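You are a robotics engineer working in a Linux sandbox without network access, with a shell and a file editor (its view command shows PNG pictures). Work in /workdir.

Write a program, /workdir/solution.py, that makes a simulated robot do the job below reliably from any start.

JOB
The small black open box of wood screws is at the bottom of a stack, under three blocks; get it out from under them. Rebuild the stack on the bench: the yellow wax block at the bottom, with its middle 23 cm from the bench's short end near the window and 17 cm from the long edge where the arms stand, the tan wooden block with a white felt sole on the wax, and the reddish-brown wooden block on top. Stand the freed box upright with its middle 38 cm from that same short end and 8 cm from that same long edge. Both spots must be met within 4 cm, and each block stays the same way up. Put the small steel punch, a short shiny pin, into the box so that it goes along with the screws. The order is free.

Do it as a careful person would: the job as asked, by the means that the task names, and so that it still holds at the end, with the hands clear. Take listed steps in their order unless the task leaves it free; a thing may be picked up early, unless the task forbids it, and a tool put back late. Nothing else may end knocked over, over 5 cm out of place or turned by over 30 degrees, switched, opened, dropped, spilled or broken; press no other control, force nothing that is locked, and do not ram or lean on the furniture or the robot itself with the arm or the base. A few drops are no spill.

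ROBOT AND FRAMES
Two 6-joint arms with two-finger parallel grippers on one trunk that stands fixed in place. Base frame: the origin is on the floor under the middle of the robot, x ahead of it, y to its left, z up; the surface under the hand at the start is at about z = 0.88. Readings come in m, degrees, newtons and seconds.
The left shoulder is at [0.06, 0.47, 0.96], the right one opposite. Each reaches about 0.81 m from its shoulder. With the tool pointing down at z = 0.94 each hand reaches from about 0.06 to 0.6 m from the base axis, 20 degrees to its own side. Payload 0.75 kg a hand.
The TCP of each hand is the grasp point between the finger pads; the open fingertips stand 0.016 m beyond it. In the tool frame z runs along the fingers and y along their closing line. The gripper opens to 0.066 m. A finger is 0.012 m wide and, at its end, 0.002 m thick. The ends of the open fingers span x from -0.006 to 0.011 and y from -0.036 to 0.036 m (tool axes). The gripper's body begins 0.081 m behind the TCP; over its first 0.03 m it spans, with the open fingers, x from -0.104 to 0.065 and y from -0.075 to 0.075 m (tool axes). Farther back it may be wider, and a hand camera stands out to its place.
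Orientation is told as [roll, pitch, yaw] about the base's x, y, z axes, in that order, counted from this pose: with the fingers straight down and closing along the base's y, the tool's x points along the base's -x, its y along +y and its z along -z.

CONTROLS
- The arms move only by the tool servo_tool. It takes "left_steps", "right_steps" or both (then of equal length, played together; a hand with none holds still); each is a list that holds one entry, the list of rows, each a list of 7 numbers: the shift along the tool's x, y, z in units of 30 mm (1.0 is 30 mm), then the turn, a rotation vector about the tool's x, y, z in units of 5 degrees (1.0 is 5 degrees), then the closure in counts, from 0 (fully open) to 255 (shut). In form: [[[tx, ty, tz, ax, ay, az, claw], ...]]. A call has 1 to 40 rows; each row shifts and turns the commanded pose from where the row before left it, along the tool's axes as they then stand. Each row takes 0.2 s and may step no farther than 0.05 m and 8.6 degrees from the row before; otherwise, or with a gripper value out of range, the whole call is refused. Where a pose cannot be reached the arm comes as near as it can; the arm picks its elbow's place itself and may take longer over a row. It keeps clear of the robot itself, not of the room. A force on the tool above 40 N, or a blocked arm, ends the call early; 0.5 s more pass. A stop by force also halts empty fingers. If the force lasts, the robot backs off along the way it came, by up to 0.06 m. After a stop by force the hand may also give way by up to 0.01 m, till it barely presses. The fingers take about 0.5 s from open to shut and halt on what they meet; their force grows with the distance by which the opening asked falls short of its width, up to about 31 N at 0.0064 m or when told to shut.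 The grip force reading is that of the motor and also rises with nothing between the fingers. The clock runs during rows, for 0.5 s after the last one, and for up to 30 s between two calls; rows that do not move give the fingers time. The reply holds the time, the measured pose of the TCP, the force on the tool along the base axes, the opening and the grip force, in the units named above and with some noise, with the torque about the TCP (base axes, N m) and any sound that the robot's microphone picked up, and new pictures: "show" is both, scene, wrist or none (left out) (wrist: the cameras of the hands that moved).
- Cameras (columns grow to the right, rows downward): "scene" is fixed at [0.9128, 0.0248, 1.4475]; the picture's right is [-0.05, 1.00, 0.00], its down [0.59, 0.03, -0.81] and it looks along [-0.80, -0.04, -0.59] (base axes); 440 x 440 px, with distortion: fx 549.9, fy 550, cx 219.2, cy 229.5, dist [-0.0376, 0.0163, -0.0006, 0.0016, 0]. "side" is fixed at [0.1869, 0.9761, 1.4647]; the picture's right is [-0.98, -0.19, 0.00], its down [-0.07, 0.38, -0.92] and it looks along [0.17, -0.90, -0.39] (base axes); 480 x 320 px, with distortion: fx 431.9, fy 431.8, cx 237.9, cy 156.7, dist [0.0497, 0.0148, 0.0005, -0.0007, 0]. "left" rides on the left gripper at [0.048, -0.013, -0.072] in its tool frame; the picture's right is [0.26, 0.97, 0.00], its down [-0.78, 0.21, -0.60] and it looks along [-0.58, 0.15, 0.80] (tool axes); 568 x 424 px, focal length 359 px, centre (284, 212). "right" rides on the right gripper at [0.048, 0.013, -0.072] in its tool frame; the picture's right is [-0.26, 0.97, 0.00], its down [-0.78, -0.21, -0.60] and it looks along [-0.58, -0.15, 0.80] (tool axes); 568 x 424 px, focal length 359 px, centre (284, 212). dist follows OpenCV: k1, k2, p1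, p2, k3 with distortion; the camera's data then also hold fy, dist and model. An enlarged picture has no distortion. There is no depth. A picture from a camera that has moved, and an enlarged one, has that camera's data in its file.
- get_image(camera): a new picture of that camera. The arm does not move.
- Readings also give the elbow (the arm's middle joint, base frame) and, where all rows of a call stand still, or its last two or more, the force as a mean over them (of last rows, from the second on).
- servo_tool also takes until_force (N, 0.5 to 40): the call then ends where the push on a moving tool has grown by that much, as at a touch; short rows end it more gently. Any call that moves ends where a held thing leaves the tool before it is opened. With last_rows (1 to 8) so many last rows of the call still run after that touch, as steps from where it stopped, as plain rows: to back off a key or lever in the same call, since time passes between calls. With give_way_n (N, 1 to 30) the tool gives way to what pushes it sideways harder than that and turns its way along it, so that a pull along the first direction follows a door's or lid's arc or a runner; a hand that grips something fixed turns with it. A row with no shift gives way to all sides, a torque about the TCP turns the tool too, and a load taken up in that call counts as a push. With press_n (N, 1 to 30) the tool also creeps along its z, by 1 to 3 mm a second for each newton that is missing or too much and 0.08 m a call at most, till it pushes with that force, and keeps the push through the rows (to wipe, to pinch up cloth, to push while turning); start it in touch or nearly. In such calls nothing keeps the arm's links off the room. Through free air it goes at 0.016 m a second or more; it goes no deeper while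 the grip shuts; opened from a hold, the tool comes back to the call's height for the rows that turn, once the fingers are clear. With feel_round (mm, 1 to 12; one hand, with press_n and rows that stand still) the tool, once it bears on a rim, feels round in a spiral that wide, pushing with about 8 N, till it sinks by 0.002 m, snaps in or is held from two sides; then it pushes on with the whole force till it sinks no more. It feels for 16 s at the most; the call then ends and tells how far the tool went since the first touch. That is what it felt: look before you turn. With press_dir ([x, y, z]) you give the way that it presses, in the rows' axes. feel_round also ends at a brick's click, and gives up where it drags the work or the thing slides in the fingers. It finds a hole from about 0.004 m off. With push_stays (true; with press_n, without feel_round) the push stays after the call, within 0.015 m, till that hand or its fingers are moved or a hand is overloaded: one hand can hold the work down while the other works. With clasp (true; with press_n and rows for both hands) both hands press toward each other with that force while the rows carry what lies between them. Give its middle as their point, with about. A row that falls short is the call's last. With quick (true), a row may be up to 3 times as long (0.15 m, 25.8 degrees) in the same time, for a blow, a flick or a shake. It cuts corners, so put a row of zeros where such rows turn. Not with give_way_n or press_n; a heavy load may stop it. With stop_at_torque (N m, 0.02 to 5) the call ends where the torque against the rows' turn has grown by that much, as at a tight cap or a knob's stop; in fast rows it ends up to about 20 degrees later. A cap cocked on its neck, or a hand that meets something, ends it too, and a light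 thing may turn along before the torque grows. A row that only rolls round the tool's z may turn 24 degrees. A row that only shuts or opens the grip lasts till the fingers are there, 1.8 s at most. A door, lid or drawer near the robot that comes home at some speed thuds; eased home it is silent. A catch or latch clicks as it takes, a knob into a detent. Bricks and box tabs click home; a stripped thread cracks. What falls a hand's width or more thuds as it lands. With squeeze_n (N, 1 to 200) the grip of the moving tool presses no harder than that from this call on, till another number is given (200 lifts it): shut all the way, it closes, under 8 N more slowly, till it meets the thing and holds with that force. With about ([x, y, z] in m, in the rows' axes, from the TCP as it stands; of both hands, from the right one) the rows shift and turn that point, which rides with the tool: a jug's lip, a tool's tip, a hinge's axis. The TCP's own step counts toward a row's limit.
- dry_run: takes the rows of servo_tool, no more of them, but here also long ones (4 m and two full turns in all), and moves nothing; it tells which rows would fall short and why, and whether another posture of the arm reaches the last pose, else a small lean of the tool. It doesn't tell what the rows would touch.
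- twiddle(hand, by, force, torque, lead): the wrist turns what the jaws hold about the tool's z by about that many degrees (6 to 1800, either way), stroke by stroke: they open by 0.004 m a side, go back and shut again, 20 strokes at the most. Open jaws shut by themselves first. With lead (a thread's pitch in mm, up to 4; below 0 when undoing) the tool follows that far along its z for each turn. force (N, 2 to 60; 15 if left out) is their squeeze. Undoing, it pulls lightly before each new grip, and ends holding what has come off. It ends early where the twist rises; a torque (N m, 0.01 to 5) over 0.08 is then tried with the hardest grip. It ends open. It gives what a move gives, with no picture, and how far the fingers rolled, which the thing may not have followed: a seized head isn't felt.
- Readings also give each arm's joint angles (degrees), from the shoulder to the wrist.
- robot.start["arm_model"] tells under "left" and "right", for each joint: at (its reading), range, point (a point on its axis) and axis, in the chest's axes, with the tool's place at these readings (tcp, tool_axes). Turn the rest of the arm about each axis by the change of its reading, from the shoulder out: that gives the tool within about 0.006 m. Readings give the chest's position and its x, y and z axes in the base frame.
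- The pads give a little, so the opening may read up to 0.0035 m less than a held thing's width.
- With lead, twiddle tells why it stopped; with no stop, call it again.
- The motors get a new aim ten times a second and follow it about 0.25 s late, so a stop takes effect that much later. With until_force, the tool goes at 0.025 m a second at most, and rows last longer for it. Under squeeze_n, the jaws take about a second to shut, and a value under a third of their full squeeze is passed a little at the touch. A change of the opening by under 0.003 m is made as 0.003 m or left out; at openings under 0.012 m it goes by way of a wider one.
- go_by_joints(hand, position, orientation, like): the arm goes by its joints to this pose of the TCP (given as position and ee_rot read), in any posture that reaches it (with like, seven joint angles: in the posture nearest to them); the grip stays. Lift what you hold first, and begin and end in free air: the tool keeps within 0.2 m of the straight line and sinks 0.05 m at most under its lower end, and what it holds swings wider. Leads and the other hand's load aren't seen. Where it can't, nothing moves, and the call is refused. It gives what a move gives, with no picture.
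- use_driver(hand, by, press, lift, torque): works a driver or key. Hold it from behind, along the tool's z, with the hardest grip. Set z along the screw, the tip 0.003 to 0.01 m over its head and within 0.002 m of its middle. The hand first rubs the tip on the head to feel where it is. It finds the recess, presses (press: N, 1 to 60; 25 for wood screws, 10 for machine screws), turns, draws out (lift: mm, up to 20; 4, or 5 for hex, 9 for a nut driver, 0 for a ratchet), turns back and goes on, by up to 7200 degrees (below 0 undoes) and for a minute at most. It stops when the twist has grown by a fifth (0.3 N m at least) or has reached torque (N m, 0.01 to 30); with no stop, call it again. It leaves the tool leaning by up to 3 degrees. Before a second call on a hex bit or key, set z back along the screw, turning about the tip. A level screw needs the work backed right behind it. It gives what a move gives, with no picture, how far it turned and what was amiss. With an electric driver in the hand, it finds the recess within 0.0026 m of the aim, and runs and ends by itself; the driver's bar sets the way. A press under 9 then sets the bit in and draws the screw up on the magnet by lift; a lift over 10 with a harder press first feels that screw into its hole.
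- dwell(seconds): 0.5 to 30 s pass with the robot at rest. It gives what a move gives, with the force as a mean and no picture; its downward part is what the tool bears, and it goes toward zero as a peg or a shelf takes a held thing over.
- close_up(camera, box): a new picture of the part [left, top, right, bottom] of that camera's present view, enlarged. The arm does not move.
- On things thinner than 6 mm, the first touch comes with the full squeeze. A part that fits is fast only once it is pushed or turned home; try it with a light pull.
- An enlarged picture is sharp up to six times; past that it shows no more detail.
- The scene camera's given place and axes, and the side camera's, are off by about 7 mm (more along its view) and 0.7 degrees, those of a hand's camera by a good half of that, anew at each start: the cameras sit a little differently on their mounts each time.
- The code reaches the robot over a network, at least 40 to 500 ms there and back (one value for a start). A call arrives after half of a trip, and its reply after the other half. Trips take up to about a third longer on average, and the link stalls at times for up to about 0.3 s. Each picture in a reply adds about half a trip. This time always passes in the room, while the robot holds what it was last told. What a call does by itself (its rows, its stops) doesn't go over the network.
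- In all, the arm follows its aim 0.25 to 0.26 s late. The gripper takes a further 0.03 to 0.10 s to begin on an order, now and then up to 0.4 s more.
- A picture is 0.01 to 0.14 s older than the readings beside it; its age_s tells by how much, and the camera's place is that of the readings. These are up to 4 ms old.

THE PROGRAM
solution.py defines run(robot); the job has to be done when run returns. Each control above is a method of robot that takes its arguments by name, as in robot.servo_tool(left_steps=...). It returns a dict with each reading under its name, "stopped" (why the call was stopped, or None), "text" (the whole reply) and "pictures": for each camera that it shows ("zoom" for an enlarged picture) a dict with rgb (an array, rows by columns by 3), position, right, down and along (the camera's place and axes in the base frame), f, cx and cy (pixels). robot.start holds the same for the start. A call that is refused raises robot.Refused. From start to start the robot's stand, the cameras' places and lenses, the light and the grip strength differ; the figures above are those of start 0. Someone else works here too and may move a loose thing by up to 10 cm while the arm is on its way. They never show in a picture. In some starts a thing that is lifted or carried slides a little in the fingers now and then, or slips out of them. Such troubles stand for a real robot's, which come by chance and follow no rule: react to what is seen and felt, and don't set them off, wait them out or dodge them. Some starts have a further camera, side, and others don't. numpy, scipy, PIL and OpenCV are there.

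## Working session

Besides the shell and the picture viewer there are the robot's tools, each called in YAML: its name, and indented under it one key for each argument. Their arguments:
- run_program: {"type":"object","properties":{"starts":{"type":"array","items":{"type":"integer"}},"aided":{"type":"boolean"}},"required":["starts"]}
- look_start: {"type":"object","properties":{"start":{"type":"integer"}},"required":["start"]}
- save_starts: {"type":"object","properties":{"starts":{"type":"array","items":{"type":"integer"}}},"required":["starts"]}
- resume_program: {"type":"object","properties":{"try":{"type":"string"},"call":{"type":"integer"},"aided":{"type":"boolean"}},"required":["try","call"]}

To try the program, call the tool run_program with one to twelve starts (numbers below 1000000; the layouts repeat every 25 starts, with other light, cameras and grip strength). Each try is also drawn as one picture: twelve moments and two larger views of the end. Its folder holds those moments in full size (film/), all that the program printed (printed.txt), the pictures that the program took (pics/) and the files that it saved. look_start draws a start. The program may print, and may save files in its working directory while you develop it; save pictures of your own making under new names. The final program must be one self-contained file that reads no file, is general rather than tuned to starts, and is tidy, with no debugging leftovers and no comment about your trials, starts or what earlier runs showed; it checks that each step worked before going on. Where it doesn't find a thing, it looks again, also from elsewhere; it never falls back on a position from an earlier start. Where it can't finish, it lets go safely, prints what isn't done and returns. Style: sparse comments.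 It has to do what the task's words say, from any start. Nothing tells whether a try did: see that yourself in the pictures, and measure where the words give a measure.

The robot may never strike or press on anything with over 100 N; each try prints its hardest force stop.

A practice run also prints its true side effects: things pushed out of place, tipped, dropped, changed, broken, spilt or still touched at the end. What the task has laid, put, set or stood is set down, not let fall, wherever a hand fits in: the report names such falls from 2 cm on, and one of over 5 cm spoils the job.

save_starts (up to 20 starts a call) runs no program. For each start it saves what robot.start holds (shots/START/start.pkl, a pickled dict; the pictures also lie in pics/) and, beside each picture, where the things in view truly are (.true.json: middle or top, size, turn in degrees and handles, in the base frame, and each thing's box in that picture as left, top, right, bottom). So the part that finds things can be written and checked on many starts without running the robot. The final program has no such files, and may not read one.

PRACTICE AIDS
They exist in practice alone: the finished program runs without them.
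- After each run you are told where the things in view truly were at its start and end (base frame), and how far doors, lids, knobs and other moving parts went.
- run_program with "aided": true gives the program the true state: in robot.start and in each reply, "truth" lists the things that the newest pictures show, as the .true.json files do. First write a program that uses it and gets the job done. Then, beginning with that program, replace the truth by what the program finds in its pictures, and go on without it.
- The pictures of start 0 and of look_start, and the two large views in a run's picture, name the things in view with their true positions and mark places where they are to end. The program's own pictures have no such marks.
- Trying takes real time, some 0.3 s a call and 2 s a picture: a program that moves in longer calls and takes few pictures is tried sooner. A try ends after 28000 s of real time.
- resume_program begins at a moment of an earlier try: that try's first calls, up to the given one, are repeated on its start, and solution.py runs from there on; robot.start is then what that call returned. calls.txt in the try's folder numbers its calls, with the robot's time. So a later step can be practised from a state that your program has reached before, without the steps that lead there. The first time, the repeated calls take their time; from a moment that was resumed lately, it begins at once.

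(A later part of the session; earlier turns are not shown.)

```bash
cd /workdir; cat src/c_sight.py src/d_things.py
```

```text
# A finger's outline in the tool frame, with y counted outward from its pad.
FINGER = np.array([[9.6, 0, 15.6], [-0.2, 0, 15.6], [-18.5, 5.1, -35], [9.6, 2.1, 15.6], [17.8, 19.9, -25]]) / 1000
KNUCKLE = np.array([[30, 3, -48], [30, 40, -48], [-10, 40, -55], [-10, 3, -55]]) / 1000
FINGER_EDGES = [(0, 1, np.linspace(0.15, 0.85, 8)), (1, 2, np.linspace(0.03, 1, 20)), (3, 4, np.linspace(0.05, 0.75, 20))]


def both_fingers(points, opening):
    return np.array([points * [1, side, 1] + [0, side * opening / 2, 0] for side in (1, -1)])


def blot(mask, outline, margin):
    outline = np.int32(np.round(outline))
    cv2.fillPoly(mask, [outline], 0)
    cv2.polylines(mask, [outline], True, 0, 2 * margin)


def sample(image, uv):
    flat = np.asarray(uv, np.float32).reshape(-1, uv.shape[-2], 2)
    values = cv2.remap(image, flat[..., 0], flat[..., 1], cv2.INTER_LINEAR, borderMode=cv2.BORDER_REPLICATE)
    return values.reshape(uv.shape[:-1] + image.shape[2:])


def tints(colour):
    """How much lighter, redder and yellower than the bench's wood, in logs."""
    red, green, blue = np.moveaxis(np.log(np.maximum(colour, 0.01)), -1, 0)
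    return green, red - green, green - blue


def robust_step(errors, x, spread, noise):
    """One reweighted Gauss-Newton step on errors(x), with x held to zero by its spread."""
    now = errors(x)
    J = np.array([(errors(x + 0.01 * d) - now) / 0.01 for d in np.diag(spread)]).T
    weight = 1 / (noise ** 2 + now ** 2)
    normal = J.T @ (J * weight[:, None]) + np.eye(len(x))
    return x - spread * np.linalg.solve(normal, J.T @ (weight * now) + x / spread)


class View:
    """A hand camera's picture with its colours told in parts of the bench wood's."""

    def __init__(self, picture, tool, mount, opening, things=()):
        self.position, self.axes = tool[0] + tool[1] @ mount[0], tool[1] @ mount[1]
        self.K = np.array([[picture["f"], 0, picture["cx"] - 0.5], [0, picture["f"], picture["cy"] - 0.5], [0, 0, 1]])
        self.rgb = cv2.GaussianBlur(picture["rgb"].astype(np.float32), (0, 0), 0.8)
        self.free = np.zeros(self.rgb.shape[:2], np.uint8)
        self.free[3:-3, 3:-3] = 1
        for a, b, c, e, d in self.project(both_fingers(FINGER, opening) @ tool[1].T + tool[0]):
            blot(self.free, [a, b, b + 900 * unit(c - b), e + 900 * unit(d - e), e], 4)
        for outline in self.project(both_fingers(KNUCKLE, opening) @ tool[1].T + tool[0]):
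            blot(self.free, outline, 4)
        self.bare = self.free.copy()
        for thing in things:
            blot(self.bare, cv2.convexHull(np.float32(self.project(thing.corners())))[:, 0], 2)
        red, green, blue = self.rgb.transpose(2, 0, 1)
        wooden = (self.bare > 0) & (red > 90) & (red > green) & (green > 1.2 * blue)
        self.colour = (self.rgb + 12) / (np.median(self.rgb[wooden if wooden.any() else self.free > 0], axis=0) + 12)

    def project(self, points):
        seen = (points - self.position) @ self.axes @ self.K.T
        return seen[..., :2] / np.maximum(seen[..., 2:], 0.01)

    def on_level(self, uv, z):
        rays = np.concatenate([uv, np.ones_like(uv[..., :1])], -1) @ np.linalg.inv(self.K).T @ self.axes.T
        return self.position + rays * (z - self.position[2]) / np.minimum(rays[..., 2:], -0.01)

    def flatten(self, image, middle, yaw, size, step):
        """The image as seen from straight above on the level of middle, and a map back to the room."""
        along, across = rot_z(yaw)[:, :2].T * step
        plane = np.c_[along, across, middle - (size - 1) / 2 * (along + across)]
        H = self.K @ self.axes.T @ (plane - np.outer(self.position, [0, 0, 1]))
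        return cv2.warpPerspective(image, H, (size, size), flags=cv2.INTER_LINEAR | cv2.WARP_INVERSE_MAP), plane


def measure_mount(picture, mount, opening):
    """Shifts the camera's mount till the fingers' outlines fit; also tells how well they do."""
    view = View(picture, (np.zeros(3), np.eye(3)), mount, opening)
    light = np.sqrt(view.rgb[..., 0])
    spread = np.array([0.004] * 3 + [0.005] * 3)

    def outlines(x):
        view.position, view.axes = mount[0] + x[:3], rod(x[3:]) @ mount[1]
        spots, normals = [], []
        for uv in view.project(both_fingers(FINGER, opening)):
            for a, b, parts in FINGER_EDGES:
                normal = unit((uv[b] - uv[a])[::-1] * [1, -1])
                spots.append(uv[a] + np.outer(parts, uv[b] - uv[a]))
                normals.append(np.tile(normal * np.sign(normal @ (uv[a] - uv.mean(0))), (len(parts), 1)))
        return np.vstack(spots), np.vstack(normals)

    x = np.zeros(6)
    for reach in (45, 35, 25, 16, 10, 6, 4, 4):
        spots, normals = outlines(x)
        offsets = np.arange(-reach, reach + 0.1, 0.25)
        profile = sample(light, spots[:, None] + offsets[:, None] * normals[:, None])
        rise = profile[:, 8:] - profile[:, :-8]
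        edges = spots + offsets[4:-4][rise.argmax(1), None] * normals
        good = rise.max(1) > 1

        def errors(y):
            at, outward = outlines(y)
            return ((edges - at) * outward).sum(1)[good]
        for _ in range(3):
            x = robust_step(errors, x, spread, reach / 8)
    return (mount[0] + x[:3], rod(x[3:]) @ mount[1]), np.sum(np.abs(errors(x)) < 1) / len(good)


CORNERS = np.array([[x, y, z] for z in (1, -1) for x, y in ((1, 1), (-1, 1), (-1, -1), (1, -1))])
CONTRASTS = np.float32([[0, 2, 0], [1, -2, 1.5], [0, 0, -1.5]])


def ramp(value, zero, one):
    return np.clip((value - zero) / (one - zero), 0, 1)


def shifted(image, rows, columns):
    return cv2.warpAffine(image, np.float32([[1, 0, -columns], [0, 1, -rows]]), image.shape[::-1])


class Block:
    """A rounded cuboid, found by its colour and its outline."""

    PROOF = 0.55

    def __init__(self, name, size, rounding, likeness, stands_out=1.0, trust=0.5):
        self.name, self.size, self.rounding = name, np.array(size), rounding
        self.likeness, self.stands_out, self.trust = likeness, stands_out, trust
        self.face = self.size[:2]
        self.centre, self.axes, self.seen, self.lifted = None, np.eye(3), False, False

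    @property
    def yaw(self):
        return bearing(self.axes[:, 1]) - 90

    @property
    def top(self):
        return self.corners()[:, 2].max()

    @property
    def level(self):
        return self.axes[2, 2] > 0.99

    def corners(self):
        return self.centre + CORNERS * self.size / 2 @ self.axes.T

    def surface(self):
        return np.array([[x, y, z] for x in np.linspace(-1, 1, 5) for y in (-1, 0, 1) for z in (-1, 1)]) * self.size / 2

    def guesses(self, view, around, radius, tops, yaws, count):
        """The level poses at which the top face best matches the picture."""
        step = 0.001 if radius < 0.05 else 0.0018
        size = int((2 * radius + self.face[0] + 0.02) / step)
        length, width = np.round(self.face / step).astype(int)
        layers = np.dstack([view.colour @ CONTRASTS, self.likeness(view.colour)])
        within = np.hypot(*(np.indices((size, size)) - (size - 1) / 2)) * step < radius
        found = []
        for top in tops:
            for yaw in yaws:
                middle = np.r_[around[:2], top - self.rounding]
                flat, plane = view.flatten(layers, middle, yaw, size, step)
                free = np.float32(view.flatten(view.free, middle, yaw, size, step)[0])
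                sides = []
                for axis, span, gap in ((0, length, self.face[1]), (1, width, self.face[0])):
                    def along(image, n):
                        return cv2.blur(image, (1, n) if axis else (n, 1))
                    rise = along(cv2.Sobel(flat[..., :3], -1, axis, 1 - axis), 7) / 4
                    edge = np.sqrt(np.einsum("ijk,ijk->ij", rise, rise))
                    edge = along(np.where(cv2.erode(free, None) > 0, edge / (edge + 0.06), 0.3), span - 4)
                    edge = cv2.dilate(edge, np.ones((1, 3) if axis else (3, 1)))
                    sides += [shifted(edge, *np.roll([way * gap / 2 / step, 0], axis)) for way in (1, -1)]
                (inside, seen), (wide, wide_seen) = [
                    [cv2.boxFilter(layer, -1, (length + more, width + more), normalize=False)
                     for layer in (flat[..., 3] * free, free)] for more in (0, 10)]
                ring = (wide - inside) / (wide_seen - seen + 1)
                score = np.prod(sides, 0) ** 0.25 * inside / (seen + 1) * (1 - self.stands_out * ring)
                score *= within * ramp(seen / length / width, 0.3, 0.8)
                row, column = np.unravel_index(score.argmax(), score.shape)
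                centre = plane @ [column, row, 1]
                found.append((score.max(), np.r_[centre[:2], top - self.size[2] / 2], rot_z(yaw)))
        best = []
        for guess in sorted(found, key=lambda g: -g[0]):
            if len(best) < count and all(np.linalg.norm(guess[1] - other[1]) > 0.004 for other in best):
                best.append(guess)
        return best

    def tipped_guesses(self, view, held, count):
        """The poses tipped over an end that best match the picture: hanging in the fingers, or resting on the bench."""
        if held:
            radius, heights = 0.024, self.centre[2] - np.arange(0.005, 0.06, 0.005)
            attitudes = [self.axes @ rot_y(pitch) for pitch in range(-75, 91, 15)]
        else:
            radius, heights = 0.048, BENCH_TOP + np.array([-0.005, 0.001])
            attitudes = [rot_z(yaw) @ rot_y(pitch) for pitch in range(0, 91, 15) for yaw in range(0, 360, 10)]
        steps = np.arange(-radius, radius, 0.004)
        feet = np.array([[x, y, z] for x in self.centre[0] + steps for y in self.centre[1] + steps for z in heights])
        layers = np.dstack([cv2.blur(view.colour @ CONTRASTS, (5, 5)), self.likeness(view.colour)])
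        found = []
        for axes in attitudes:
            centres = feet + UP * (abs(axes[2]) @ self.size / 2)
            start, end, outward = np.array(list(self.lines((view.position - centres.mean(0)) @ axes))).transpose(1, 0, 2)
            points = np.linspace(start, end, 6)[1:-1]
            inner, outer = (view.project(centres[:, None] + (points + d * outward).reshape(-1, 3) @ axes.T)
                            for d in (-0.003, 0.003))
            free = sample(view.free, inner) * sample(view.free, outer)
            inner, outer = sample(layers, inner), sample(layers, outer)
            edge = np.linalg.norm((inner - outer)[..., :3], axis=2)
            worth = edge / (edge + 0.08) * inner[..., 3] * (1 - self.stands_out * outer[..., 3])
            score = np.average(np.where(free, worth, 0.35), 1, np.tile(np.linalg.norm(end - start, axis=1), 4))
            found.append((score.max(), centres[score.argmax()], axes))
        return sorted(found, key=lambda guess: -guess[0])[:count]

    def own_axes(self, view, centre, axes, away):
        """Of the axes that give the same outline, those nearest the last known; on end, the top faces the way it fell."""
        flips = [axes * signs for signs in ([1, 1, 1], [-1, -1, 1], [-1, 1, -1], [1, -1, -1])]
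        return max(flips, key=lambda flip: np.sum(flip * self.axes) + 0.4 * flip[:, 2] @ away
                   + 4 * self.marks_agree(view, centre, flip))

    def marks_agree(self, view, centre, axes):
        return 0.0

    def lines(self, eye):
        """The straight parts of the outline seen from eye, as (start, end, outward), in the thing's own axes."""
        corners = CORNERS * (self.size / 2 - self.rounding)
        sight = unit(corners - eye)
        frame = Rotation.align_vectors([UP], [unit(-eye)])[0].apply(sight)
        hull = corners[cv2.convexHull(np.float32(frame[:, :2] / frame[:, 2:]), returnPoints=False).ravel()]
        for start, end in zip(hull, np.roll(hull, 1, 0)):
            outward = unit(np.cross(end - start, start - eye))
            outward *= np.sign(outward @ start)
            yield start + self.rounding * outward, end + self.rounding * outward, outward

    def response(self, profile):
        """How strong an edge lies at each place of the profiles, and how much it looks like this thing's own."""
        strength = np.linalg.norm((np.roll(profile, -4, 1) - np.roll(profile, 4, 1)) @ CONTRASTS, axis=2)
        like = self.likeness(profile)
        inner, outer = np.maximum(np.roll(like, 12, 1), 0.9 * np.roll(like, 36, 1)), np.roll(like, -12, 1)
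        return strength, (0.1 + 0.9 * inner) * (1 - 0.9 * self.stands_out * outer)

    def best_fit(self, view, guesses, expected):
        """The (match, centre, axes) that fits best; a pose close to an expected place counts for more."""
        starts = [guess[1:] for guess in guesses if guess[0] > 0.35]
        best = (0.0, None, None)
        for start in starts + [(self.centre, self.axes)] * expected:
            centre, axes, seen, match = self.fit(view, *start)
            match += 0.2 * expected * np.exp(-(np.linalg.norm(centre - self.centre) / 0.007) ** 2)
            if seen > 0.6 and match > best[0]:
                best = (match, centre, axes)
        return best

    def fit(self, view, centre, axes):
        """Moves a pose till the outline lies on the picture's edges; also tells how much of it is seen and matched."""
        def posed(x):
            return centre + x[:3], rod(x[3:]) @ axes

        def pixels(x, points):
            at, turned = posed(x)
            return view.project(at + points @ turned.T)

        x = np.zeros(6)
        for reach in (9, 7, 5, 4, 3, 2.5, 2.5):
            at, turned = posed(x)
            offsets = np.arange(-reach - 9, reach + 9.1, 0.25)
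            parts = []
            for start, end, outward in self.lines((view.position - at) @ turned):
                a, b, beyond = pixels(x, np.array([start, end, start + 0.002 * outward]))
                n = int(min(np.linalg.norm(b - a) / 3, 120))
                if n < 5:
                    continue
                normal = unit((b - a)[::-1] * [1, -1])
                normal *= np.sign(normal @ (beyond - a))
                points = np.linspace(start, end, n + 2)[1:-1]
                spots = pixels(x, points)
                profile = sample(view.colour, spots[:, None] + offsets[:, None] * normal)
                free = sample(view.free, spots) > 0
                parts.append((points, spots, np.tile(normal, (n, 1)), cv2.blur(profile, (1, 5)), free))
            if not parts:
                return centre, axes, 0.0, 0.0
            points, spots, normals, profile, free = (np.concatenate(p) for p in zip(*parts))
            strength, own = self.response(profile)
            peak = (strength >= np.roll(strength, 1, 1)) & (strength > np.roll(strength, -1, 1)) & (abs(offsets) <= reach)
            worth = peak * own * strength / (strength + 0.05) * np.exp(-(offsets / reach) ** 2)
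            edges = spots + offsets[worth.argmax(1), None] * normals
            good = free & (worth.max(1) > 0.12)

            def errors(y):
                return ((edges - pixels(y, points)) * normals).sum(1)[good]
            for _ in range(2):
                x = robust_step(errors, x, np.repeat([0.0017, 0.02], 3), reach / 4)
        match = np.sum(worth.max(1)[good] * np.exp(-(errors(x) / 1.2) ** 2)) / max(free.sum(), 1)
        return *posed(x), free.mean(), match


def waxy(colour):
    light, red, yellow = tints(colour)
    return ramp(yellow - 1.3 * red, 0.1, 0.22) * ramp(light, -1.2, -0.7)


def tan(colour):
    light, red, yellow = tints(colour)
    return (1 - waxy(colour)) * ramp(red, 0.17, 0.1) * ramp(light, -1.0, -0.55)


def reddish(colour):
    light, red, yellow = tints(colour)
    return ramp(red - 0.4 * yellow, 0.07, 0.17) * ramp(light, -1.7, -1.2)


def grey(colour):
    light, red, yellow = tints(colour)
    return np.maximum(ramp(yellow, -0.15, -0.3) * ramp(light, 0.0, -0.2), ramp(light, -1.0, -1.4))


class SoledBlock(Block):
    """A block whose white sole tells which way up it is."""

    def marks_agree(self, view, centre, axes):
        light, _, yellow = tints(sample(view.colour, view.project(centre + 0.85 * self.surface() @ axes.T)))
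        sole, top = (ramp(yellow, -0.15, -0.3) * ramp(light, -0.9, -0.6)).reshape(-1, 2).mean(0)
        return sole - top + (sole + top - 1) * axes[:, 2] @ unit(centre - view.position)


class Box(Block):
    """The open box, found by its dark inside and the light line of its rim."""

    PROOF = 0.47

    def __init__(self, name, size, rim):
        super().__init__(name, size, 0.0, grey, 0.3, 0.35)
        self.face = np.array(rim)

    def lines(self, eye):
        rim = CORNERS[:4] * np.r_[self.face, self.size[2]] / 2
        for start, end in zip(rim, np.roll(rim, 1, 0)):
            trim = 0.005 * unit(end - start)
            yield start + trim, end - trim, unit((start + end) * [1, 1, 0])

    def response(self, profile):
        light = profile[..., 1:].mean(2)
        rise = np.maximum(np.roll(light, -4, 1) - np.roll(light, 4, 1), 0)
        return rise / 3, 0.1 + 0.9 * np.roll(grey(profile), 14, 1)

    def glimpse(self, view):
        """Puts its place right by the dark patch that shows beyond shut fingers; tells whether that is there."""
        step, size = 0.001, 201
        middle, shape = np.r_[self.centre[:2], self.top], np.round(self.face / step).astype(int) + 3
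        dark, plane = view.flatten((2 * grey(view.colour) - 1) * view.free, middle, self.yaw, size, step)
        inside, wide = (cv2.boxFilter(dark, -1, shape + more, normalize=False) for more in (0, 20))
        off = np.hypot(*(np.indices((size, size)) - size // 2)) * step
        score = (2 * inside - wide) * (off < 0.025) * (1 - 2 * off)
        row, column = np.unravel_index(score.argmax(), score.shape)
        if inside[row, column] < 1000 or inside[row, column] - wide[row, column] < 300:
            return False
        self.centre = np.r_[(plane @ [column, row, 1])[:2], self.centre[2]]
        return True


class Pin(Block):
    """The punch, found as a short steel-grey stripe with wood all round it."""

    def __init__(self, name, size):
        super().__init__(name, size, 0.0, None)

    def spot(self, view, around, radius, yaws):
        step = 0.001
        size = int((2 * radius + 0.08) / step)
        red, _, blue = view.colour.transpose(2, 0, 1)
        woodiness = np.clip(2 * red - blue, 0, 1) * ramp(blue / red, 2, 1.3)
        layers = np.dstack([woodiness, ramp(blue, 0.45, 0.75), np.float32(view.bare)])
        within = np.hypot(*(np.indices((size, size)) - (size - 1) / 2)) * step < radius
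        best = (0.0, None, None)
        for yaw in yaws:
            flat, plane = view.flatten(layers, around, yaw, size, step)
            wood, bright, free = cv2.split(cv2.blur(flat, (15, 3)))
            sides = np.minimum(shifted(wood, 9, 0), shifted(wood, -9, 0))
            stripe = np.maximum(sides - wood, 0) * bright * (cv2.erode(free, np.ones((19, 1))) > 0.9)
            thirds = np.array([shifted(stripe, 0, k) for k in (-15, 0, 15)])
            beyond = np.maximum(shifted(stripe, 0, 33), shifted(stripe, 0, -33))
            score = within * ((thirds.min(0) + thirds.mean(0)) / 2 - 0.7 * beyond)
            row, column = np.unravel_index(score.argmax(), score.shape)
            if score.max() > best[0]:
                best = (score.max(), plane @ [column, row, 1], rot_z(yaw))
        return best


def borders(view, middle, yaw, radius):
    """Seen from above: how well the next 6 cm of each place match the bench's long edge, and its short end."""
    step = 0.0015
    size = int((2 * radius + 0.14) / step)
    light, red, yellow = tints(view.colour)
    wood = ramp(light, -0.6, -0.35) * ramp(red, 0.18, 0.1) * np.interp(yellow, [-0.5, -0.35, -0.12, -0.04], [0, 0.6, 0.65, 1])
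    flat, plane = view.flatten(np.dstack([np.exp(light), yellow, wood]), middle, yaw, size, step)
    free = np.float32(cv2.erode(view.flatten(view.free, middle, yaw, size, step)[0], np.ones((7, 7))))
    maps = []
    for turn in (np.asarray, np.transpose):
        *shades, wood = (cv2.blur(np.ascontiguousarray(turn(flat[..., k])), (1, 7)) for k in range(3))
        jump = sum(np.maximum(np.minimum(*[shifted(shade, 0, k) - shifted(shade, 0, -k) for k in (1.5, 4)]), 0)
                   for shade in shades)
        match = ramp(jump, 0.03, 0.1) * (0.9 + 0.1 * jump) * shifted(wood, 0, 6)
        found, seen = (cv2.blur(np.ascontiguousarray(layer), (1, 40)) for layer in (match * turn(free), turn(free)))
        maps.append(turn(shifted(found / np.maximum(seen, 0.75), 23, 0)))
    within = np.hypot(*(np.indices((size, size)) - (size - 1) / 2)) * step < radius
    return maps[0] * within, maps[1] * within, plane


def find_border(view, middle, radius, yaws, corner):
    """The best match for the bench's corner, or for its long edge alone, as (score, point, yaw)."""
    found = []
    for yaw in yaws:
        long_edge, short_end, plane = borders(view, middle, yaw, radius)
        score = np.sqrt(abs(long_edge * short_end)) if corner else long_edge
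        row, column = np.unravel_index(score.argmax(), score.shape)
        found.append((score.max(), plane @ [column, row, 1], yaw))
    return max(found, key=lambda match: match[0])
```

```bash
cd /workdir; cat src/e_hand.py; sed -n 1,250p src/f_job.py
```

```text
class Hand(Arm):
    """An arm with its camera, in the room's coordinates: its readings put right by what it has seen."""

    def __init__(self, robot, side, heading, lean):
        super().__init__(robot, side)
        self.watching = leaning(heading, lean)
        self.twist, self.shift = np.eye(3), np.zeros(3)
        picture = robot.start["pictures"][side]
        axes = np.array([picture["right"], picture["down"], picture["along"]]).T
        self.told_mount = (self.R.T @ (picture["position"] - self.p), self.R.T @ axes)
        self.mount, self.mount_fit = measure_mount(picture, self.told_mount, self.opening)
        self.load, self.bare_lag = None, self.lag

    @property
    def at(self):
        return self.p + self.shift

    @property
    def axes(self):
        return self.twist @ self.R

    def as_read(self, p, R):
        return p - self.shift, self.twist.T @ R

    def look(self, things):
        picture = self.robot.get_image(camera=self.side)["pictures"][self.side]
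        if self.mount_fit < 0.7 and self.opening > 0.06:
            self.mount, self.mount_fit = max((self.mount, self.mount_fit), measure_mount(
                picture, self.told_mount, self.opening), key=lambda measured: measured[1])
        return View(picture, (self.at, self.axes), self.mount, self.opening, things)

    def stretch(self, p, R):
        return np.linalg.norm(self.to_wrist(*self.as_read(p, R)))

    def reaches(self, p, R):
        return self.stretch(p, R) < self.REACH - 0.002 and self.allows(self.posture(*self.as_read(p, R)), 5)

    def glides(self, poses):
        """Whether the arm gets through these poses without running into a joint's end."""
        q = self.q
        for pose in poses:
            q = self.inverse(*self.as_read(*pose), q)
            if not self.allows(q, 1):
                return False
        return True

    def in_reach(self, p, R, back=None):
        """The place itself, or else the nearest one within reach that lies back from it."""
        back = unit((self.shoulder - p) * [1, 1, 0]) if back is None else back
        return next((p + d * back for d in np.arange(0, 0.4, 0.001) if self.stretch(p + d * back, R) < self.REACH), p)

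    def go(self, poses, step=0.02, learn=True):
        ends = [(self.p, self.R)] + [self.as_read(*pose) for pose in poses]
        return self.follow([pose for a, b in zip(ends, ends[1:]) for pose in line(a, b, step)], learn)

    def settle(self, p, R, within=0.0015):
        for _ in range(3):
            if np.linalg.norm(self.at - p) < within and angle(self.axes.T @ R) < 2:
                break
            if not self.go([(p, R)], 0.01):
                return False
        return True

    def swing(self, p, R):
        """Goes to a pose with all joints turning evenly, which may take the hand the long way round."""
        goal = self.posture(*self.as_read(p, R))
        way = np.linspace(self.q, goal, int(abs(goal - self.q).max() / 4) + 2)[1:]
        return self.follow([self.forward(q)[:2] for q in way], True)

    def touch_down(self, p, R, beyond=0.02):
        """Lowers the hand through p till it stalls, then takes the push off; tells whether it met something."""
        for height in np.arange(min(self.at[2] - p[2] - 0.004, 0.006), -beyond, -0.004):
            before = self.at[2]
            if not self.go([(p + height * UP, R)], 0.006, learn=False):
                return True
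            if self.at[2] - p[2] - height > 0.007 and before - self.at[2] < 0.0015:
                self.go([(self.at, self.axes)], learn=False)
                return True
        return False

    def outline(self, opening):
        """Points all over the underside of the fingers, the gripper's body and the camera, in the tool frame."""
        fingers = [[x, y, 0.016 - depth] for depth in np.linspace(0, 0.072, 13)
                   for x in (-0.006 - 0.3 * depth, 0.011 + 0.3 * depth) for y in (0, 0.003 + 0.44 * depth)]
        body = [[x, y, -0.081] for x in np.linspace(-0.104, 0.065, 8) for y in np.linspace(-0.075, 0.075, 7)]
        camera = [[x, y, z] for x, z in ((0.035, -0.06), (0.065, -0.055)) for y in (-0.035, 0, 0.035)]
        return np.vstack([*both_fingers(np.array(fingers), opening), body, camera])

    def grasp(self, thing, width, squeeze):
        """Shuts the fingers on a thing; tells whether they stopped at about its width."""
        self.fingers(0, squeeze_n=squeeze)
        if width[0] < self.opening < width[1]:
            self.load, self.bare_lag = thing, self.lag
            self.note_load()
        return self.load is not None

    def note_load(self):
        self.hold = (self.axes.T @ (self.load.centre - self.at), self.axes.T @ self.load.axes, self.opening)

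    def holds(self):
        """Whether the load is still in the fingers; its place follows the hand."""
        self.load.centre, self.load.axes = self.at + self.axes @ self.hold[0], self.axes @ self.hold[1]
        return self.opening > max(0.001, self.hold[2] - 0.008)

    def release(self, width):
        self.fingers(width)
        if self.load:
            self.lag = self.bare_lag
        self.load = None


class Job:
    def __init__(self, robot):
        self.right, self.left = Hand(robot, "right", 90, 37), Hand(robot, "left", -10, 33)
        self.wax = Block("wax block", [0.070, 0.048, 0.024], 0.003, waxy)
        self.tan = SoledBlock("tan block", [0.080, 0.056, 0.024], 0.003, tan, stands_out=0.0)
        self.red = Block("reddish-brown block", [0.085, 0.045, 0.017], 0.0005, reddish, trust=0.25)
        self.box = Box("box", [0.112, 0.072, 0.052], rim=[0.097, 0.058])
        self.punch = Pin("punch", [0.053, 0.013, 0.010])
        self.pile = [self.wax, self.tan, self.red, self.box]
        self.things = self.pile + [self.punch]
        self.working = None
        self.corner, self.bench_yaw = None, 0.0

    # Moving

    def placed_things(self, *but):
        return [thing for thing in self.things if thing.centre is not None and thing not in but]

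    def headroom(self, points, margin, *but):
        """How far the points are above the things under them."""
        room = np.inf
        for thing in self.placed_things(*but):
            half = thing.size[:2] / 2 if thing.seen else thing.size[0] / 2
            over = np.all(abs((points - thing.centre) @ rot_z(thing.yaw))[:, :2] < half + margin, axis=1)
            room = min(room, np.min(points[over, 2] - thing.top, initial=np.inf))
        return room

    def travel(self, hand, p, R):
        """Takes the hand to a pose, more slowly after a stop; tells whether its load came along."""
        self.use(hand)
        for attempt in range(5):
            arrived = self.move_over(hand, hand.in_reach(p, R), R, 0.02 / (1 + attempt))
            if hand.load and not hand.holds():
                return False
            if arrived:
                return True
        raise Trouble(f"the {hand.side} arm is held up on its way")

    def move_over(self, hand, p, R, step):
        """Moves the hand and its load just high enough over whatever stands in the way."""
        points = hand.outline(hand.opening)
        if hand.load:
            points = np.vstack([points, hand.hold[0] + hand.load.surface() @ hand.hold[1].T])
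        way = [(hand.at, hand.axes)] + line((hand.at, hand.axes), (p, R), 0.015)
        if not hand.glides([(hand.in_reach(at, axes), axes) for at, axes in way[1:]]):
            high = max([1.05] + [thing.top + 0.11 for thing in self.placed_things(hand.load)])
            raised = hand.in_reach(np.r_[hand.at[:2], max(high, hand.at[2])], hand.axes)
            above = hand.in_reach(np.r_[p[:2], max(high, p[2])], R)
            return hand.go([(raised, hand.axes)], step) and hand.swing(above, R) and hand.go([(p, R)], step)
        heights = []
        for at, axes in way:
            world = at + points @ axes.T
            room = min(self.headroom(world, 0.015, hand.load), world[:, 2].min() - BENCH_TOP)
            heights.append(at[2] + max(0.0, 0.014 - room))
        heights = np.minimum(np.maximum.accumulate(heights), np.maximum.accumulate(heights[::-1])[::-1])
        poses = [(hand.in_reach(np.r_[at[:2], z], axes), axes) for (at, axes), z in zip(way, heights)]
        if apart(hand.at, p) < 0.015 and angle(hand.axes.T @ R) < 8:
            poses = []
        return hand.go(poses[int(heights[0] <= hand.at[2]):] + [(p, R)], step)

    def hover(self, hand, p, R):
        if self.travel(hand, p, R):
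            hand.settle(p, R, 0.003)
        return hand.holds()

    def rise(self, hand, by):
        back = np.cross(hand.axes[:, 1], UP)
        return hand.go([(hand.in_reach(hand.at + by * UP, hand.axes, unit(back)), hand.axes)], 0.01)

    def use(self, hand):
        if hand is not self.working:
            self.park(self.left if hand is self.right else self.right)
            self.working = hand

    def park(self, hand):
        rest = np.array([0.29, 0.6 * hand.shoulder[1], 1.11])
        if np.linalg.norm(hand.at - rest) > 0.04:
            self.working = hand
            self.travel(hand, rest, hand.axes if hand.at[2] > 1.1 else hand.watching)

    def hand_for(self, place):
        return self.right if self.right.stretch(place, self.right.watching) < Arm.REACH + 0.01 else self.left

    # Seeing

    def look(self, hand):
        return hand.look(self.placed_things(self.punch))

    def track(self, hand, thing, view=None):
        """Looks for a thing close to where it should be, and notes where it is."""
        expected = thing.seen and not view
        view = view or self.look(hand)
        if thing is self.punch:
            return self.spot_punch(view, thing.centre, 0.035, thing.yaw + np.arange(-24, 25, 3))
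        turns = np.arange(-12, 13, 4) if thing.seen else np.arange(-90, 90, 5)
        tops = thing.top + np.arange(-0.015, 0.016, 0.005)
        guesses, held = thing.guesses(view, thing.centre, 0.03, tops, thing.yaw + turns, 4), thing is hand.load
        match, centre, axes = thing.best_fit(view, guesses, expected)
        may_tip = self.wax.lifted and thing is not self.box
        if may_tip and (match < 0.7 or not thing.level):
            match, centre, axes = thing.best_fit(view, guesses + thing.tipped_guesses(view, held, 8), expected)
        if match < thing.PROOF:
            return False
        if may_tip:
            axes = thing.own_axes(view, centre, axes, rot_z(bearing(centre - self.box.centre))[:, 0])
        thing.centre, thing.axes, thing.seen = centre, axes, True
        if thing.level and not held:
            near = ramp(np.linalg.norm(thing.centre - view.position), 0.26, 0.18)
            turn = rod(np.cross(thing.axes[:, 2], UP) * thing.trust * near)
            hand.twist = turn @ hand.twist
            thing.centre, thing.axes = hand.at + turn @ (thing.centre - hand.at), rot_z(thing.yaw)
        if not (thing.lifted or held):
            self.note_pile(thing)
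        return True

    def note_pile(self, top):
        """Takes the things not yet seen to lie under the one on top of them."""
        below = self.pile[self.pile.index(top):]
        for upper, lower in zip(below, below[1:]):
            centre = upper.centre - UP * (upper.size[2] + lower.size[2]) / 2
            if lower.seen or lower.centre is not None and np.linalg.norm(lower.centre - centre) > 0.025:
                break
            lower.centre = centre

    def spot_punch(self, view, around, radius, yaws):
        level = np.r_[around[:2], BENCH_TOP + self.punch.size[2] / 2]
        score, centre, axes = self.punch.spot(view, level, radius, yaws)
        if score > 0.45:
            self.punch.centre, self.punch.axes, self.punch.seen = centre, axes, True
        return score > 0.45

    def scan(self, hand, thing, view, tops):
        """Looks for a thing all over the picture."""
        around = view.on_level(view.K[:2, 2] - [0, 40], BENCH_TOP)
        if thing is self.punch:
            return self.spot_punch(view, around, 0.18, np.arange(0, 180, 6))
        tops = [top + d for top in tops for d in (-0.01, 0, 0.01)]
        before = thing.centre, thing.axes, thing.seen
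        for _, thing.centre, thing.axes in thing.guesses(view, around, 0.17, tops, np.arange(0, 180, 6), 3):
            thing.seen = True
            if self.track(hand, thing, view):
                return True
        thing.centre, thing.axes, thing.seen = before
        return False

    def views_round(self, place, height):
        """Pictures from above the bench, taken ever farther from a place."""
        spots = [np.array([x, y, height]) for x in (0.34, 0.43, 0.50) for y in np.arange(-0.24, 0.25, 0.1)]
        for spot in sorted(spots, key=lambda spot: apart(spot, place)):
            hand = self.right if spot[1] < 0.0 else self.left
            self.travel(hand, spot, hand.watching)
            yield hand, self.look(hand)

    def search(self, thing):
        last = thing.centre if thing.centre is not None else self.box.centre
        others = self.placed_things(thing, self.punch)
        tops = {round(top + thing.size[2], 2) for top in [BENCH_TOP] + [other.top for other in others]}
        height = max([1.04] + [other.top + 0.08 for other in others])
        return any(self.scan(hand, thing, view, tops) for hand, view in self.views_round(last, height))

    def locate(self, thing, hand=None):
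        """Looks at a thing from straight above, and searches for it if it isn't there."""
        for _ in range(3):
            if thing.centre is not None:
                eye = hand or self.hand_for(thing.centre)
                over = np.r_[thing.centre[:2], thing.top + 0.062] - 0.02 * np.cross(UP, eye.watching[:, 1])
                points = over + eye.outline(FULL_OPEN) @ eye.watching.T
                self.travel(eye, over + max(0.0, 0.03 - self.headroom(points, 0.02)) * UP, eye.watching)
                if self.track(eye, thing):
                    return True
            if not self.search(thing):
                break
        return False

    def inspect(self, thing, hand=None):
        if not self.locate(thing, hand):
            raise Trouble(f"the {thing.name} can't be found")

    def find_pile(self):
        for hand, view in self.views_round(np.array([0.43, -0.03]), 1.1):
            for k, thing in enumerate(self.pile[:3]):
                if self.scan(hand, thing, view, [BENCH_TOP + sum(lower.size[2] for lower in self.pile[k:])]):
                    return self.inspect(thing)
        raise Trouble("the stack can't be found")

    def find_corner(self):
        """Finds the bench's corner from high up, measures it from close by, and its long edge farther along."""
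        hand, yaws = self.right, np.arange(-15, 15.1, 1.5)
        for x, y in ((0.32, -0.3), (0.27, -0.4), (0.38, -0.4), (0.3, -0.2), (0.32, -0.52)):
            self.travel(hand, np.array([x, y, 1.1]), hand.watching)
            score, corner, yaw = find_border(self.look(hand), np.array([x, y, BENCH_TOP]), 0.2, yaws, True)
            if score < 0.7:
                continue
            self.travel(hand, corner + [0.02, 0.0, 0.1], hand.watching)
            score, corner, yaw = find_border(self.look(hand), corner, 0.035, yaws, True)
            if score < 0.7:
                continue
            along = corner + rot_z(yaw) @ [0, 0.3, 0]
            self.travel(hand, along + [0.02, 0.0, 0.1], hand.watching)
            score, along, _ = find_border(self.look(hand), along, 0.045, yaws, False)
            if score > 0.7:
                self.corner, self.bench_yaw = corner, bearing(along - corner) - 90
                return
        raise Trouble("the bench's corner can't be found")

    def spot(self, measures):
        return self.corner + rot_z(self.bench_yaw) @ [*measures, 0]

    # Taking hold

    def choose(self, thing, options, opening):
        """The cheapest of the (cost, hand, place, axes) that is within reach and clear of the other things."""
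        def cost(option):
            hand, p, R = option[1:]
            return option[0] + 600 * max(0.0, hand.stretch(p, R) - 0.56) + angle(hand.watching.T @ R) / 10
        for _, hand, p, R in sorted(options, key=cost):
            if hand.stretch(p, R) < hand.REACH:
                points = p + hand.outline(opening) @ R.T
                off_bench = points[:, 2].min() > min(BENCH_TOP + 0.004, p[2] - 0.02)
                if off_bench and self.headroom(points, 0.004, thing) > -0.003 and hand.reaches(p, R):
                    return hand, p, R
        return None

    def align(self, hand, thing, grip, height, within):
        """Brings the hand by sight to that height over its grip, which is told in the thing's axes."""
        def goal():
            p, R = thing.centre + thing.axes @ grip[0] + height * UP, thing.axes @ grip[1]
            return hand.in_reach(p, R, unit(np.cross(R[:, 1], UP))), R

        for attempt in range(4):
            if attempt == 0 and height > 0:
                self.travel(hand, *goal())
            elif attempt == 0:
                hand.go([goal()], 0.008)
            if attempt == 0 and hand.at[2] - goal()[0][2] > 0.011 and height == 0:
                return False
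            if attempt or height > 0:
                hand.settle(*goal(), within=min(within))
            if not self.track(hand, thing):
                return False
            p, R = goal()
            miss = abs((hand.at - p) @ rot_z(bearing(R[:, 1]) + 90)) / within
            if miss.max() < 1 and angle(hand.axes.T @ R) < 3.5:
                return True
        return miss.max() < 2

    def back_off(self, hand, width=FULL_OPEN):
        hand.release(width)
```

```bash
cd /workdir; sed -n 251,520p src/f_job.py
```

```text
        self.rise(hand, 0.07)
        if width < FULL_OPEN:
            hand.fingers(FULL_OPEN)

    # The stack

    def take_block(self, block):
        options = []
        for turn, lean, along in product((0, 180, 8, -8, 172, 188), (35, 37, 39, 41, 48, 28, 20, 10, -10, -25),
                                         (0, 0.022, -0.022)):
            R = leaning(block.yaw + turn, lean)
            tips = block.centre + along * block.axes[:, 0] + UP * (0.005 - block.size[2] / 4)
            tilt_left = max(0, abs(levelling(R.T @ block.axes) - 5) - 37)
            cost = abs(lean - 35) + 3 * abs(wrapped(turn, 180)) + 3 * tilt_left + 4000 * abs(along)
            options.append((cost, self.right, tips - R @ [0 if block.level else 0.005, 0, 0.014], R))
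        chosen = self.choose(block, options, FULL_OPEN)
        if not chosen:
            raise Trouble(f"the {block.name} lies where it can't be gripped")
        hand, p, R = chosen
        grip = (block.axes.T @ (p - block.centre), block.axes.T @ R)
        if (self.align(hand, block, grip, 0.032, [0.005, 0.002, 0.007])
                and self.align(hand, block, grip, 0.0, [0.005, 0.004, 0.0025])
                and hand.grasp(block, block.size[1] + np.array([-0.005, 0.003]), 20)):
            block.lifted = True
            return hand
        self.back_off(hand)
        return None

    def lay_block(self, hand, block, foot, yaw):
        """Carries the held block till the middle of its underside is at foot, and sets it down there."""
        for _ in range(4):
            offset, axes, _ = hand.hold
            level_at, options = levelling(axes), []
            leans = {np.clip(level_at, *span) for span in ((-35, 42), (-20, 36), (0, 30))}
            for lean, turn in product(leans, range(0, 360, 10)):
                R = leaning(yaw + turn, lean)
                p = np.r_[foot[:2] - (R @ offset)[:2], foot[2] - ((offset + block.surface() @ axes.T) @ R[2]).min()]
                options.append((abs(wrapped(turn, 180)) + 5 * abs(lean - level_at), hand, p, R))
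            chosen = self.choose(block, options, hand.opening)
            if not chosen:
                raise Trouble(f"the {block.name} can't be brought to its place")
            _, p, R = chosen
            if not self.hover(hand, p + 0.035 * UP, R):
                return False
            if self.track(hand, block):
                hand.note_load()
            if apart(block.centre, foot) < 0.005 and abs(levelling(hand.hold[1]) - level_at) < 10:
                break
        hand.touch_down(p, R, 0.04)
        return hand.holds()

    def restack(self, level, laid=False):
        block, support = self.pile[level], self.pile[level - 1] if level else None
        for attempt in range(7):
            self.inspect(block)
            if support and (attempt or laid) and apart(block.centre, support.centre) > 0.07:
                self.restack(level - 1, laid=True)
            foot = np.r_[support.centre[:2], support.top] if support else self.spot(STACK_SPOT)
            if laid and block.level and np.linalg.norm(block.centre - foot - UP * block.size[2] / 2) < 0.015:
                return
            hand = self.take_block(block)
            if hand:
                laid = self.lay_block(hand, block, foot, support.yaw if support else self.bench_yaw + 90)
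                self.back_off(hand)
        raise Trouble(f"the {block.name} won't stay in its place")

    # The box

    def carry_box(self, shift):
        box, options = self.box, []
        for turn, wall, lean, hand in product((0, 180), (1, -1), (42, 36, 30, 22, 14), (self.left, self.right)):
            R = box.axes @ leaning(turn, lean)
            p = box.centre + box.axes @ rot_z(turn) @ [-0.005, wall * 0.0345, box.size[2] / 2 - 0.008]
            lever = max(apart(p, hand.shoulder), apart(p + shift, hand.shoulder))
            if hand.reaches(p + shift, R):
                options.append((abs(lean - 42) + 1000 * lever, hand, p, R))
        chosen = self.choose(box, options, 0.03)
        if not chosen:
            raise Trouble("the box stands where it can't be gripped")
        hand, p, R = chosen
        grip = (box.axes.T @ (p - box.centre), box.axes.T @ R)
        if not self.align(hand, box, grip, 0.04, [0.008, 0.004, 0.008]):
            return
        p, R = box.centre + box.axes @ grip[0], box.axes @ grip[1]
        hand.fingers(0.03)
        hand.go([(p, R)], 0.008)
        if hand.at[2] - p[2] < 0.012 and hand.settle(p, R, 0.0025) and hand.grasp(box, (0.001, 0.009), 200):
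            self.set_box_down(hand, p, p + shift, R)
            box.centre[2], box.axes = BENCH_TOP + box.size[2] / 2, rot_z(box.yaw)
        self.back_off(hand, 0.03)

    def set_box_down(self, hand, p, there, R):
        """Lifts the held box over to its place; where it is too heavy so far out, slides it nearer instead."""
        hand.lag = hand.bare_lag + hand.BOX_SAG
        hand.settle(hand.in_reach(p + 0.016 * UP, R), R, 0.005)
        carried = hand.holds() and self.move_over(hand, there + 0.016 * UP, R, 0.007)
        if carried and hand.holds():
            hand.settle(there + 0.016 * UP, R, 0.003)
        hand.lag = hand.bare_lag
        if hand.holds() and not carried:
            here = np.r_[hand.at[:2], p[2]]
            there = here + unit(there - here) * min(0.05, apart(here, there))
            hand.go([(here, R), (there, R)], 0.007, learn=False)
        if hand.holds():
            hand.touch_down(np.r_[hand.at[:2], p[2]], R)
            hand.holds()

    def stand_box(self, spot):
        for _ in range(6):
            self.inspect(self.box, self.left)
            if apart(self.box.centre, spot) < 0.012:
                return
            self.carry_box((spot - self.box.centre) * [1, 1, 0])
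        raise Trouble("the box won't stay on its spot")

    def match_hands(self):
        """Has both hands look at the box, so that the left one shares the right one's measures of the bench."""
        self.inspect(self.box, self.right)
        seen = self.box.centre
        self.inspect(self.box, self.left)
        if apart(seen, self.box.centre) < 0.035:
            difference = (seen - self.box.centre) * [1, 1, 0]
            self.left.shift = self.left.shift + difference
            self.box.centre = self.box.centre + difference

    # The punch

    def spot_beside_punch(self):
        """The box's own spot, or else the nearest one that leaves the fingers room round the punch."""
        def gap(spot):
            return (abs((self.punch.corners() - spot) @ self.box.axes) - self.box.size / 2)[:, :2].max(1).min()
        steps = sorted(([x, y] for x in (0, 0.03, 0.06) for y in np.arange(0, 0.2, 0.03)), key=np.linalg.norm)
        return max((self.spot(np.add(BOX_SPOT, step)) for step in steps), key=lambda spot: min(gap(spot), 0.05))

    def take_punch(self):
        punch, opening = self.punch, 0.022
        options = [(abs(lean - 12) + abs(wrapped(turn, 180)) + 1000 * abs(along) + 15 * (hand is self.right), hand,
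                    punch.centre + punch.axes @ [along, 0, 0.012], punch.axes @ leaning(turn, lean))
                   for turn, lean, along, hand in product((0, 180, 15, -15, 165, 195), (12, 2, 22, 32),
                                                          (0, 0.012, -0.012), (self.left, self.right))]
        chosen = self.choose(punch, options, opening)
        if not chosen:
            return None
        hand, p, R = chosen
        grip = (punch.axes.T @ (p - punch.centre), punch.axes.T @ R)
        clear = max(0.03, 0.01 - self.headroom(p + hand.outline(FULL_OPEN) @ R.T, 0.008, punch))
        if not self.align(hand, punch, grip, clear, [0.006, 0.003, 0.008]):
            return None
        hand.fingers(opening)
        hand.touch_down(punch.centre + punch.axes @ grip[0], punch.axes @ grip[1])
        if hand.grasp(punch, (0.002, 0.015), 20):
            return hand
        self.back_off(hand, opening)
        return None

    def way_into_box(self, hand):
        """The pose on the box's floor that leaves the fingers and the punch the most room."""
        box, options = self.box, []
        points = np.vstack([hand.outline(0.01), hand.hold[0] + self.punch.surface() @ hand.hold[1].T])
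        for turn, lean in product((0, 180, 12, -12, 168, 192, 25, -25), (4, 12, 20, 28, 34)):
            R = leaning(turn, lean)
            inside = points @ R.T
            inside = inside[inside[:, 2] - inside[:, 2].min() < box.size[2] - 0.006]
            low, high = inside.min(0), inside.max(0)
            room = np.min(box.size[:2] - (high - low)[:2])
            p = box.centre + box.axes @ np.r_[-(low + high)[:2] / 2, 0.003 - box.size[2] / 2 - low[2]]
            if room > 0.006:
                options.append((-2000 * room + angle(hand.axes.T @ box.axes @ R) / 10, hand, p, box.axes @ R))
        chosen = self.choose(box, options, 0.01)
        if not chosen:
            raise Trouble("the punch can't be brought into the box")
        return chosen[1:]

    def lay_punch(self, hand):
        """Lays the held punch on the bottom of the box, or else back where it lay; tells whether it is in."""
        rim = (self.box.size[2] + 0.014) * UP
        p, R = self.way_into_box(hand)
        taken, believed = (hand.at, hand.axes), self.box.centre
        if self.hover(hand, p + rim, R) and self.box.glimpse(self.look(hand)):
            p = p + self.box.centre - believed
            hand.settle(p + rim, R, 0.003)
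            hand.go([(p + 0.02 * UP, R)], 0.008, learn=False)
            hand.touch_down(p, R)
            if hand.holds() and hand.at[2] - p[2] < 0.015:
                hand.go([(hand.at + 0.005 * UP, R)], learn=False)
                return True
        if hand.holds() and self.hover(hand, taken[0] + 0.016 * UP, taken[1]):
            hand.touch_down(*taken)
        return False

    def find_punch(self):
        """Looks for the punch, if need be again with the box out of the way."""
        if self.locate(self.punch, self.left):
            return True
        self.punch.centre = None
        spots = [self.spot(np.add(BOX_SPOT, [x, 0])) for x in (0, 0.11)]
        self.stand_box(max(spots, key=lambda spot: apart(spot, self.box.centre)))
        return self.locate(self.punch, self.left)

    def stow_punch(self):
        punch, box, lost_over_box = self.punch, self.box, False
        for _ in range(7):
            if not self.find_punch():
                if not lost_over_box:
                    raise Trouble("the punch can't be found")
                print("The punch slipped over the box and isn't on the bench; the screws would hide it.")
                return
            self.stand_box(self.spot_beside_punch())
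            hand = self.locate(punch, self.left) and self.take_punch()
            if hand:
                laid = self.lay_punch(hand)
                self.back_off(hand, 0.012)
                if laid:
                    punch.centre = None
                    return
                lost_over_box = np.all(abs((punch.centre - box.centre) @ box.axes)[:2] < box.size[:2] / 2 + 0.02)
                punch.centre[2] = BENCH_TOP
        raise Trouble("the punch won't go into the box")

    # The whole job

    def rebuild_stack(self):
        self.find_pile()
        self.find_corner()
        try:
            for level in range(3):
                self.restack(level)
        except Trouble:
            # With the box free the work goes on; the stack is taken up again once the box is out of the way.
            if not self.red.lifted or apart(self.red.centre, self.box.centre) < 0.045:
                raise
            self.clear_hands()

    def clear_hands(self):
        hand = self.working
        if hand and hand.load:
            hand.touch_down(hand.at, hand.axes, hand.at[2] - BENCH_TOP)
            self.back_off(hand, hand.opening + 0.01)
        if hand:
            self.park(hand)

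    def attempt(self, task, *steps):
        """Takes the steps of a task; if one fails, says so and lets go of what is held."""
        try:
            for step in steps:
                step()
            return True
        except Exception as trouble:
            print(f"Not done: {task} ({trouble}).")
        if self.clear_hands not in steps:
            self.attempt("clear the hands", self.clear_hands)
        return False


def run(robot):
    job = Job(robot)
    if job.attempt("rebuild the stack, free the box and put the punch into it", job.rebuild_stack):
        job.attempt("put the punch into the box", job.match_hands, job.stow_punch)
        job.attempt("stand the box on its spot", lambda: job.stand_box(job.spot(BOX_SPOT)))
        job.attempt("rebuild the stack", lambda: job.restack(2, laid=True))
        job.attempt("clear the hands", job.clear_hands)
```

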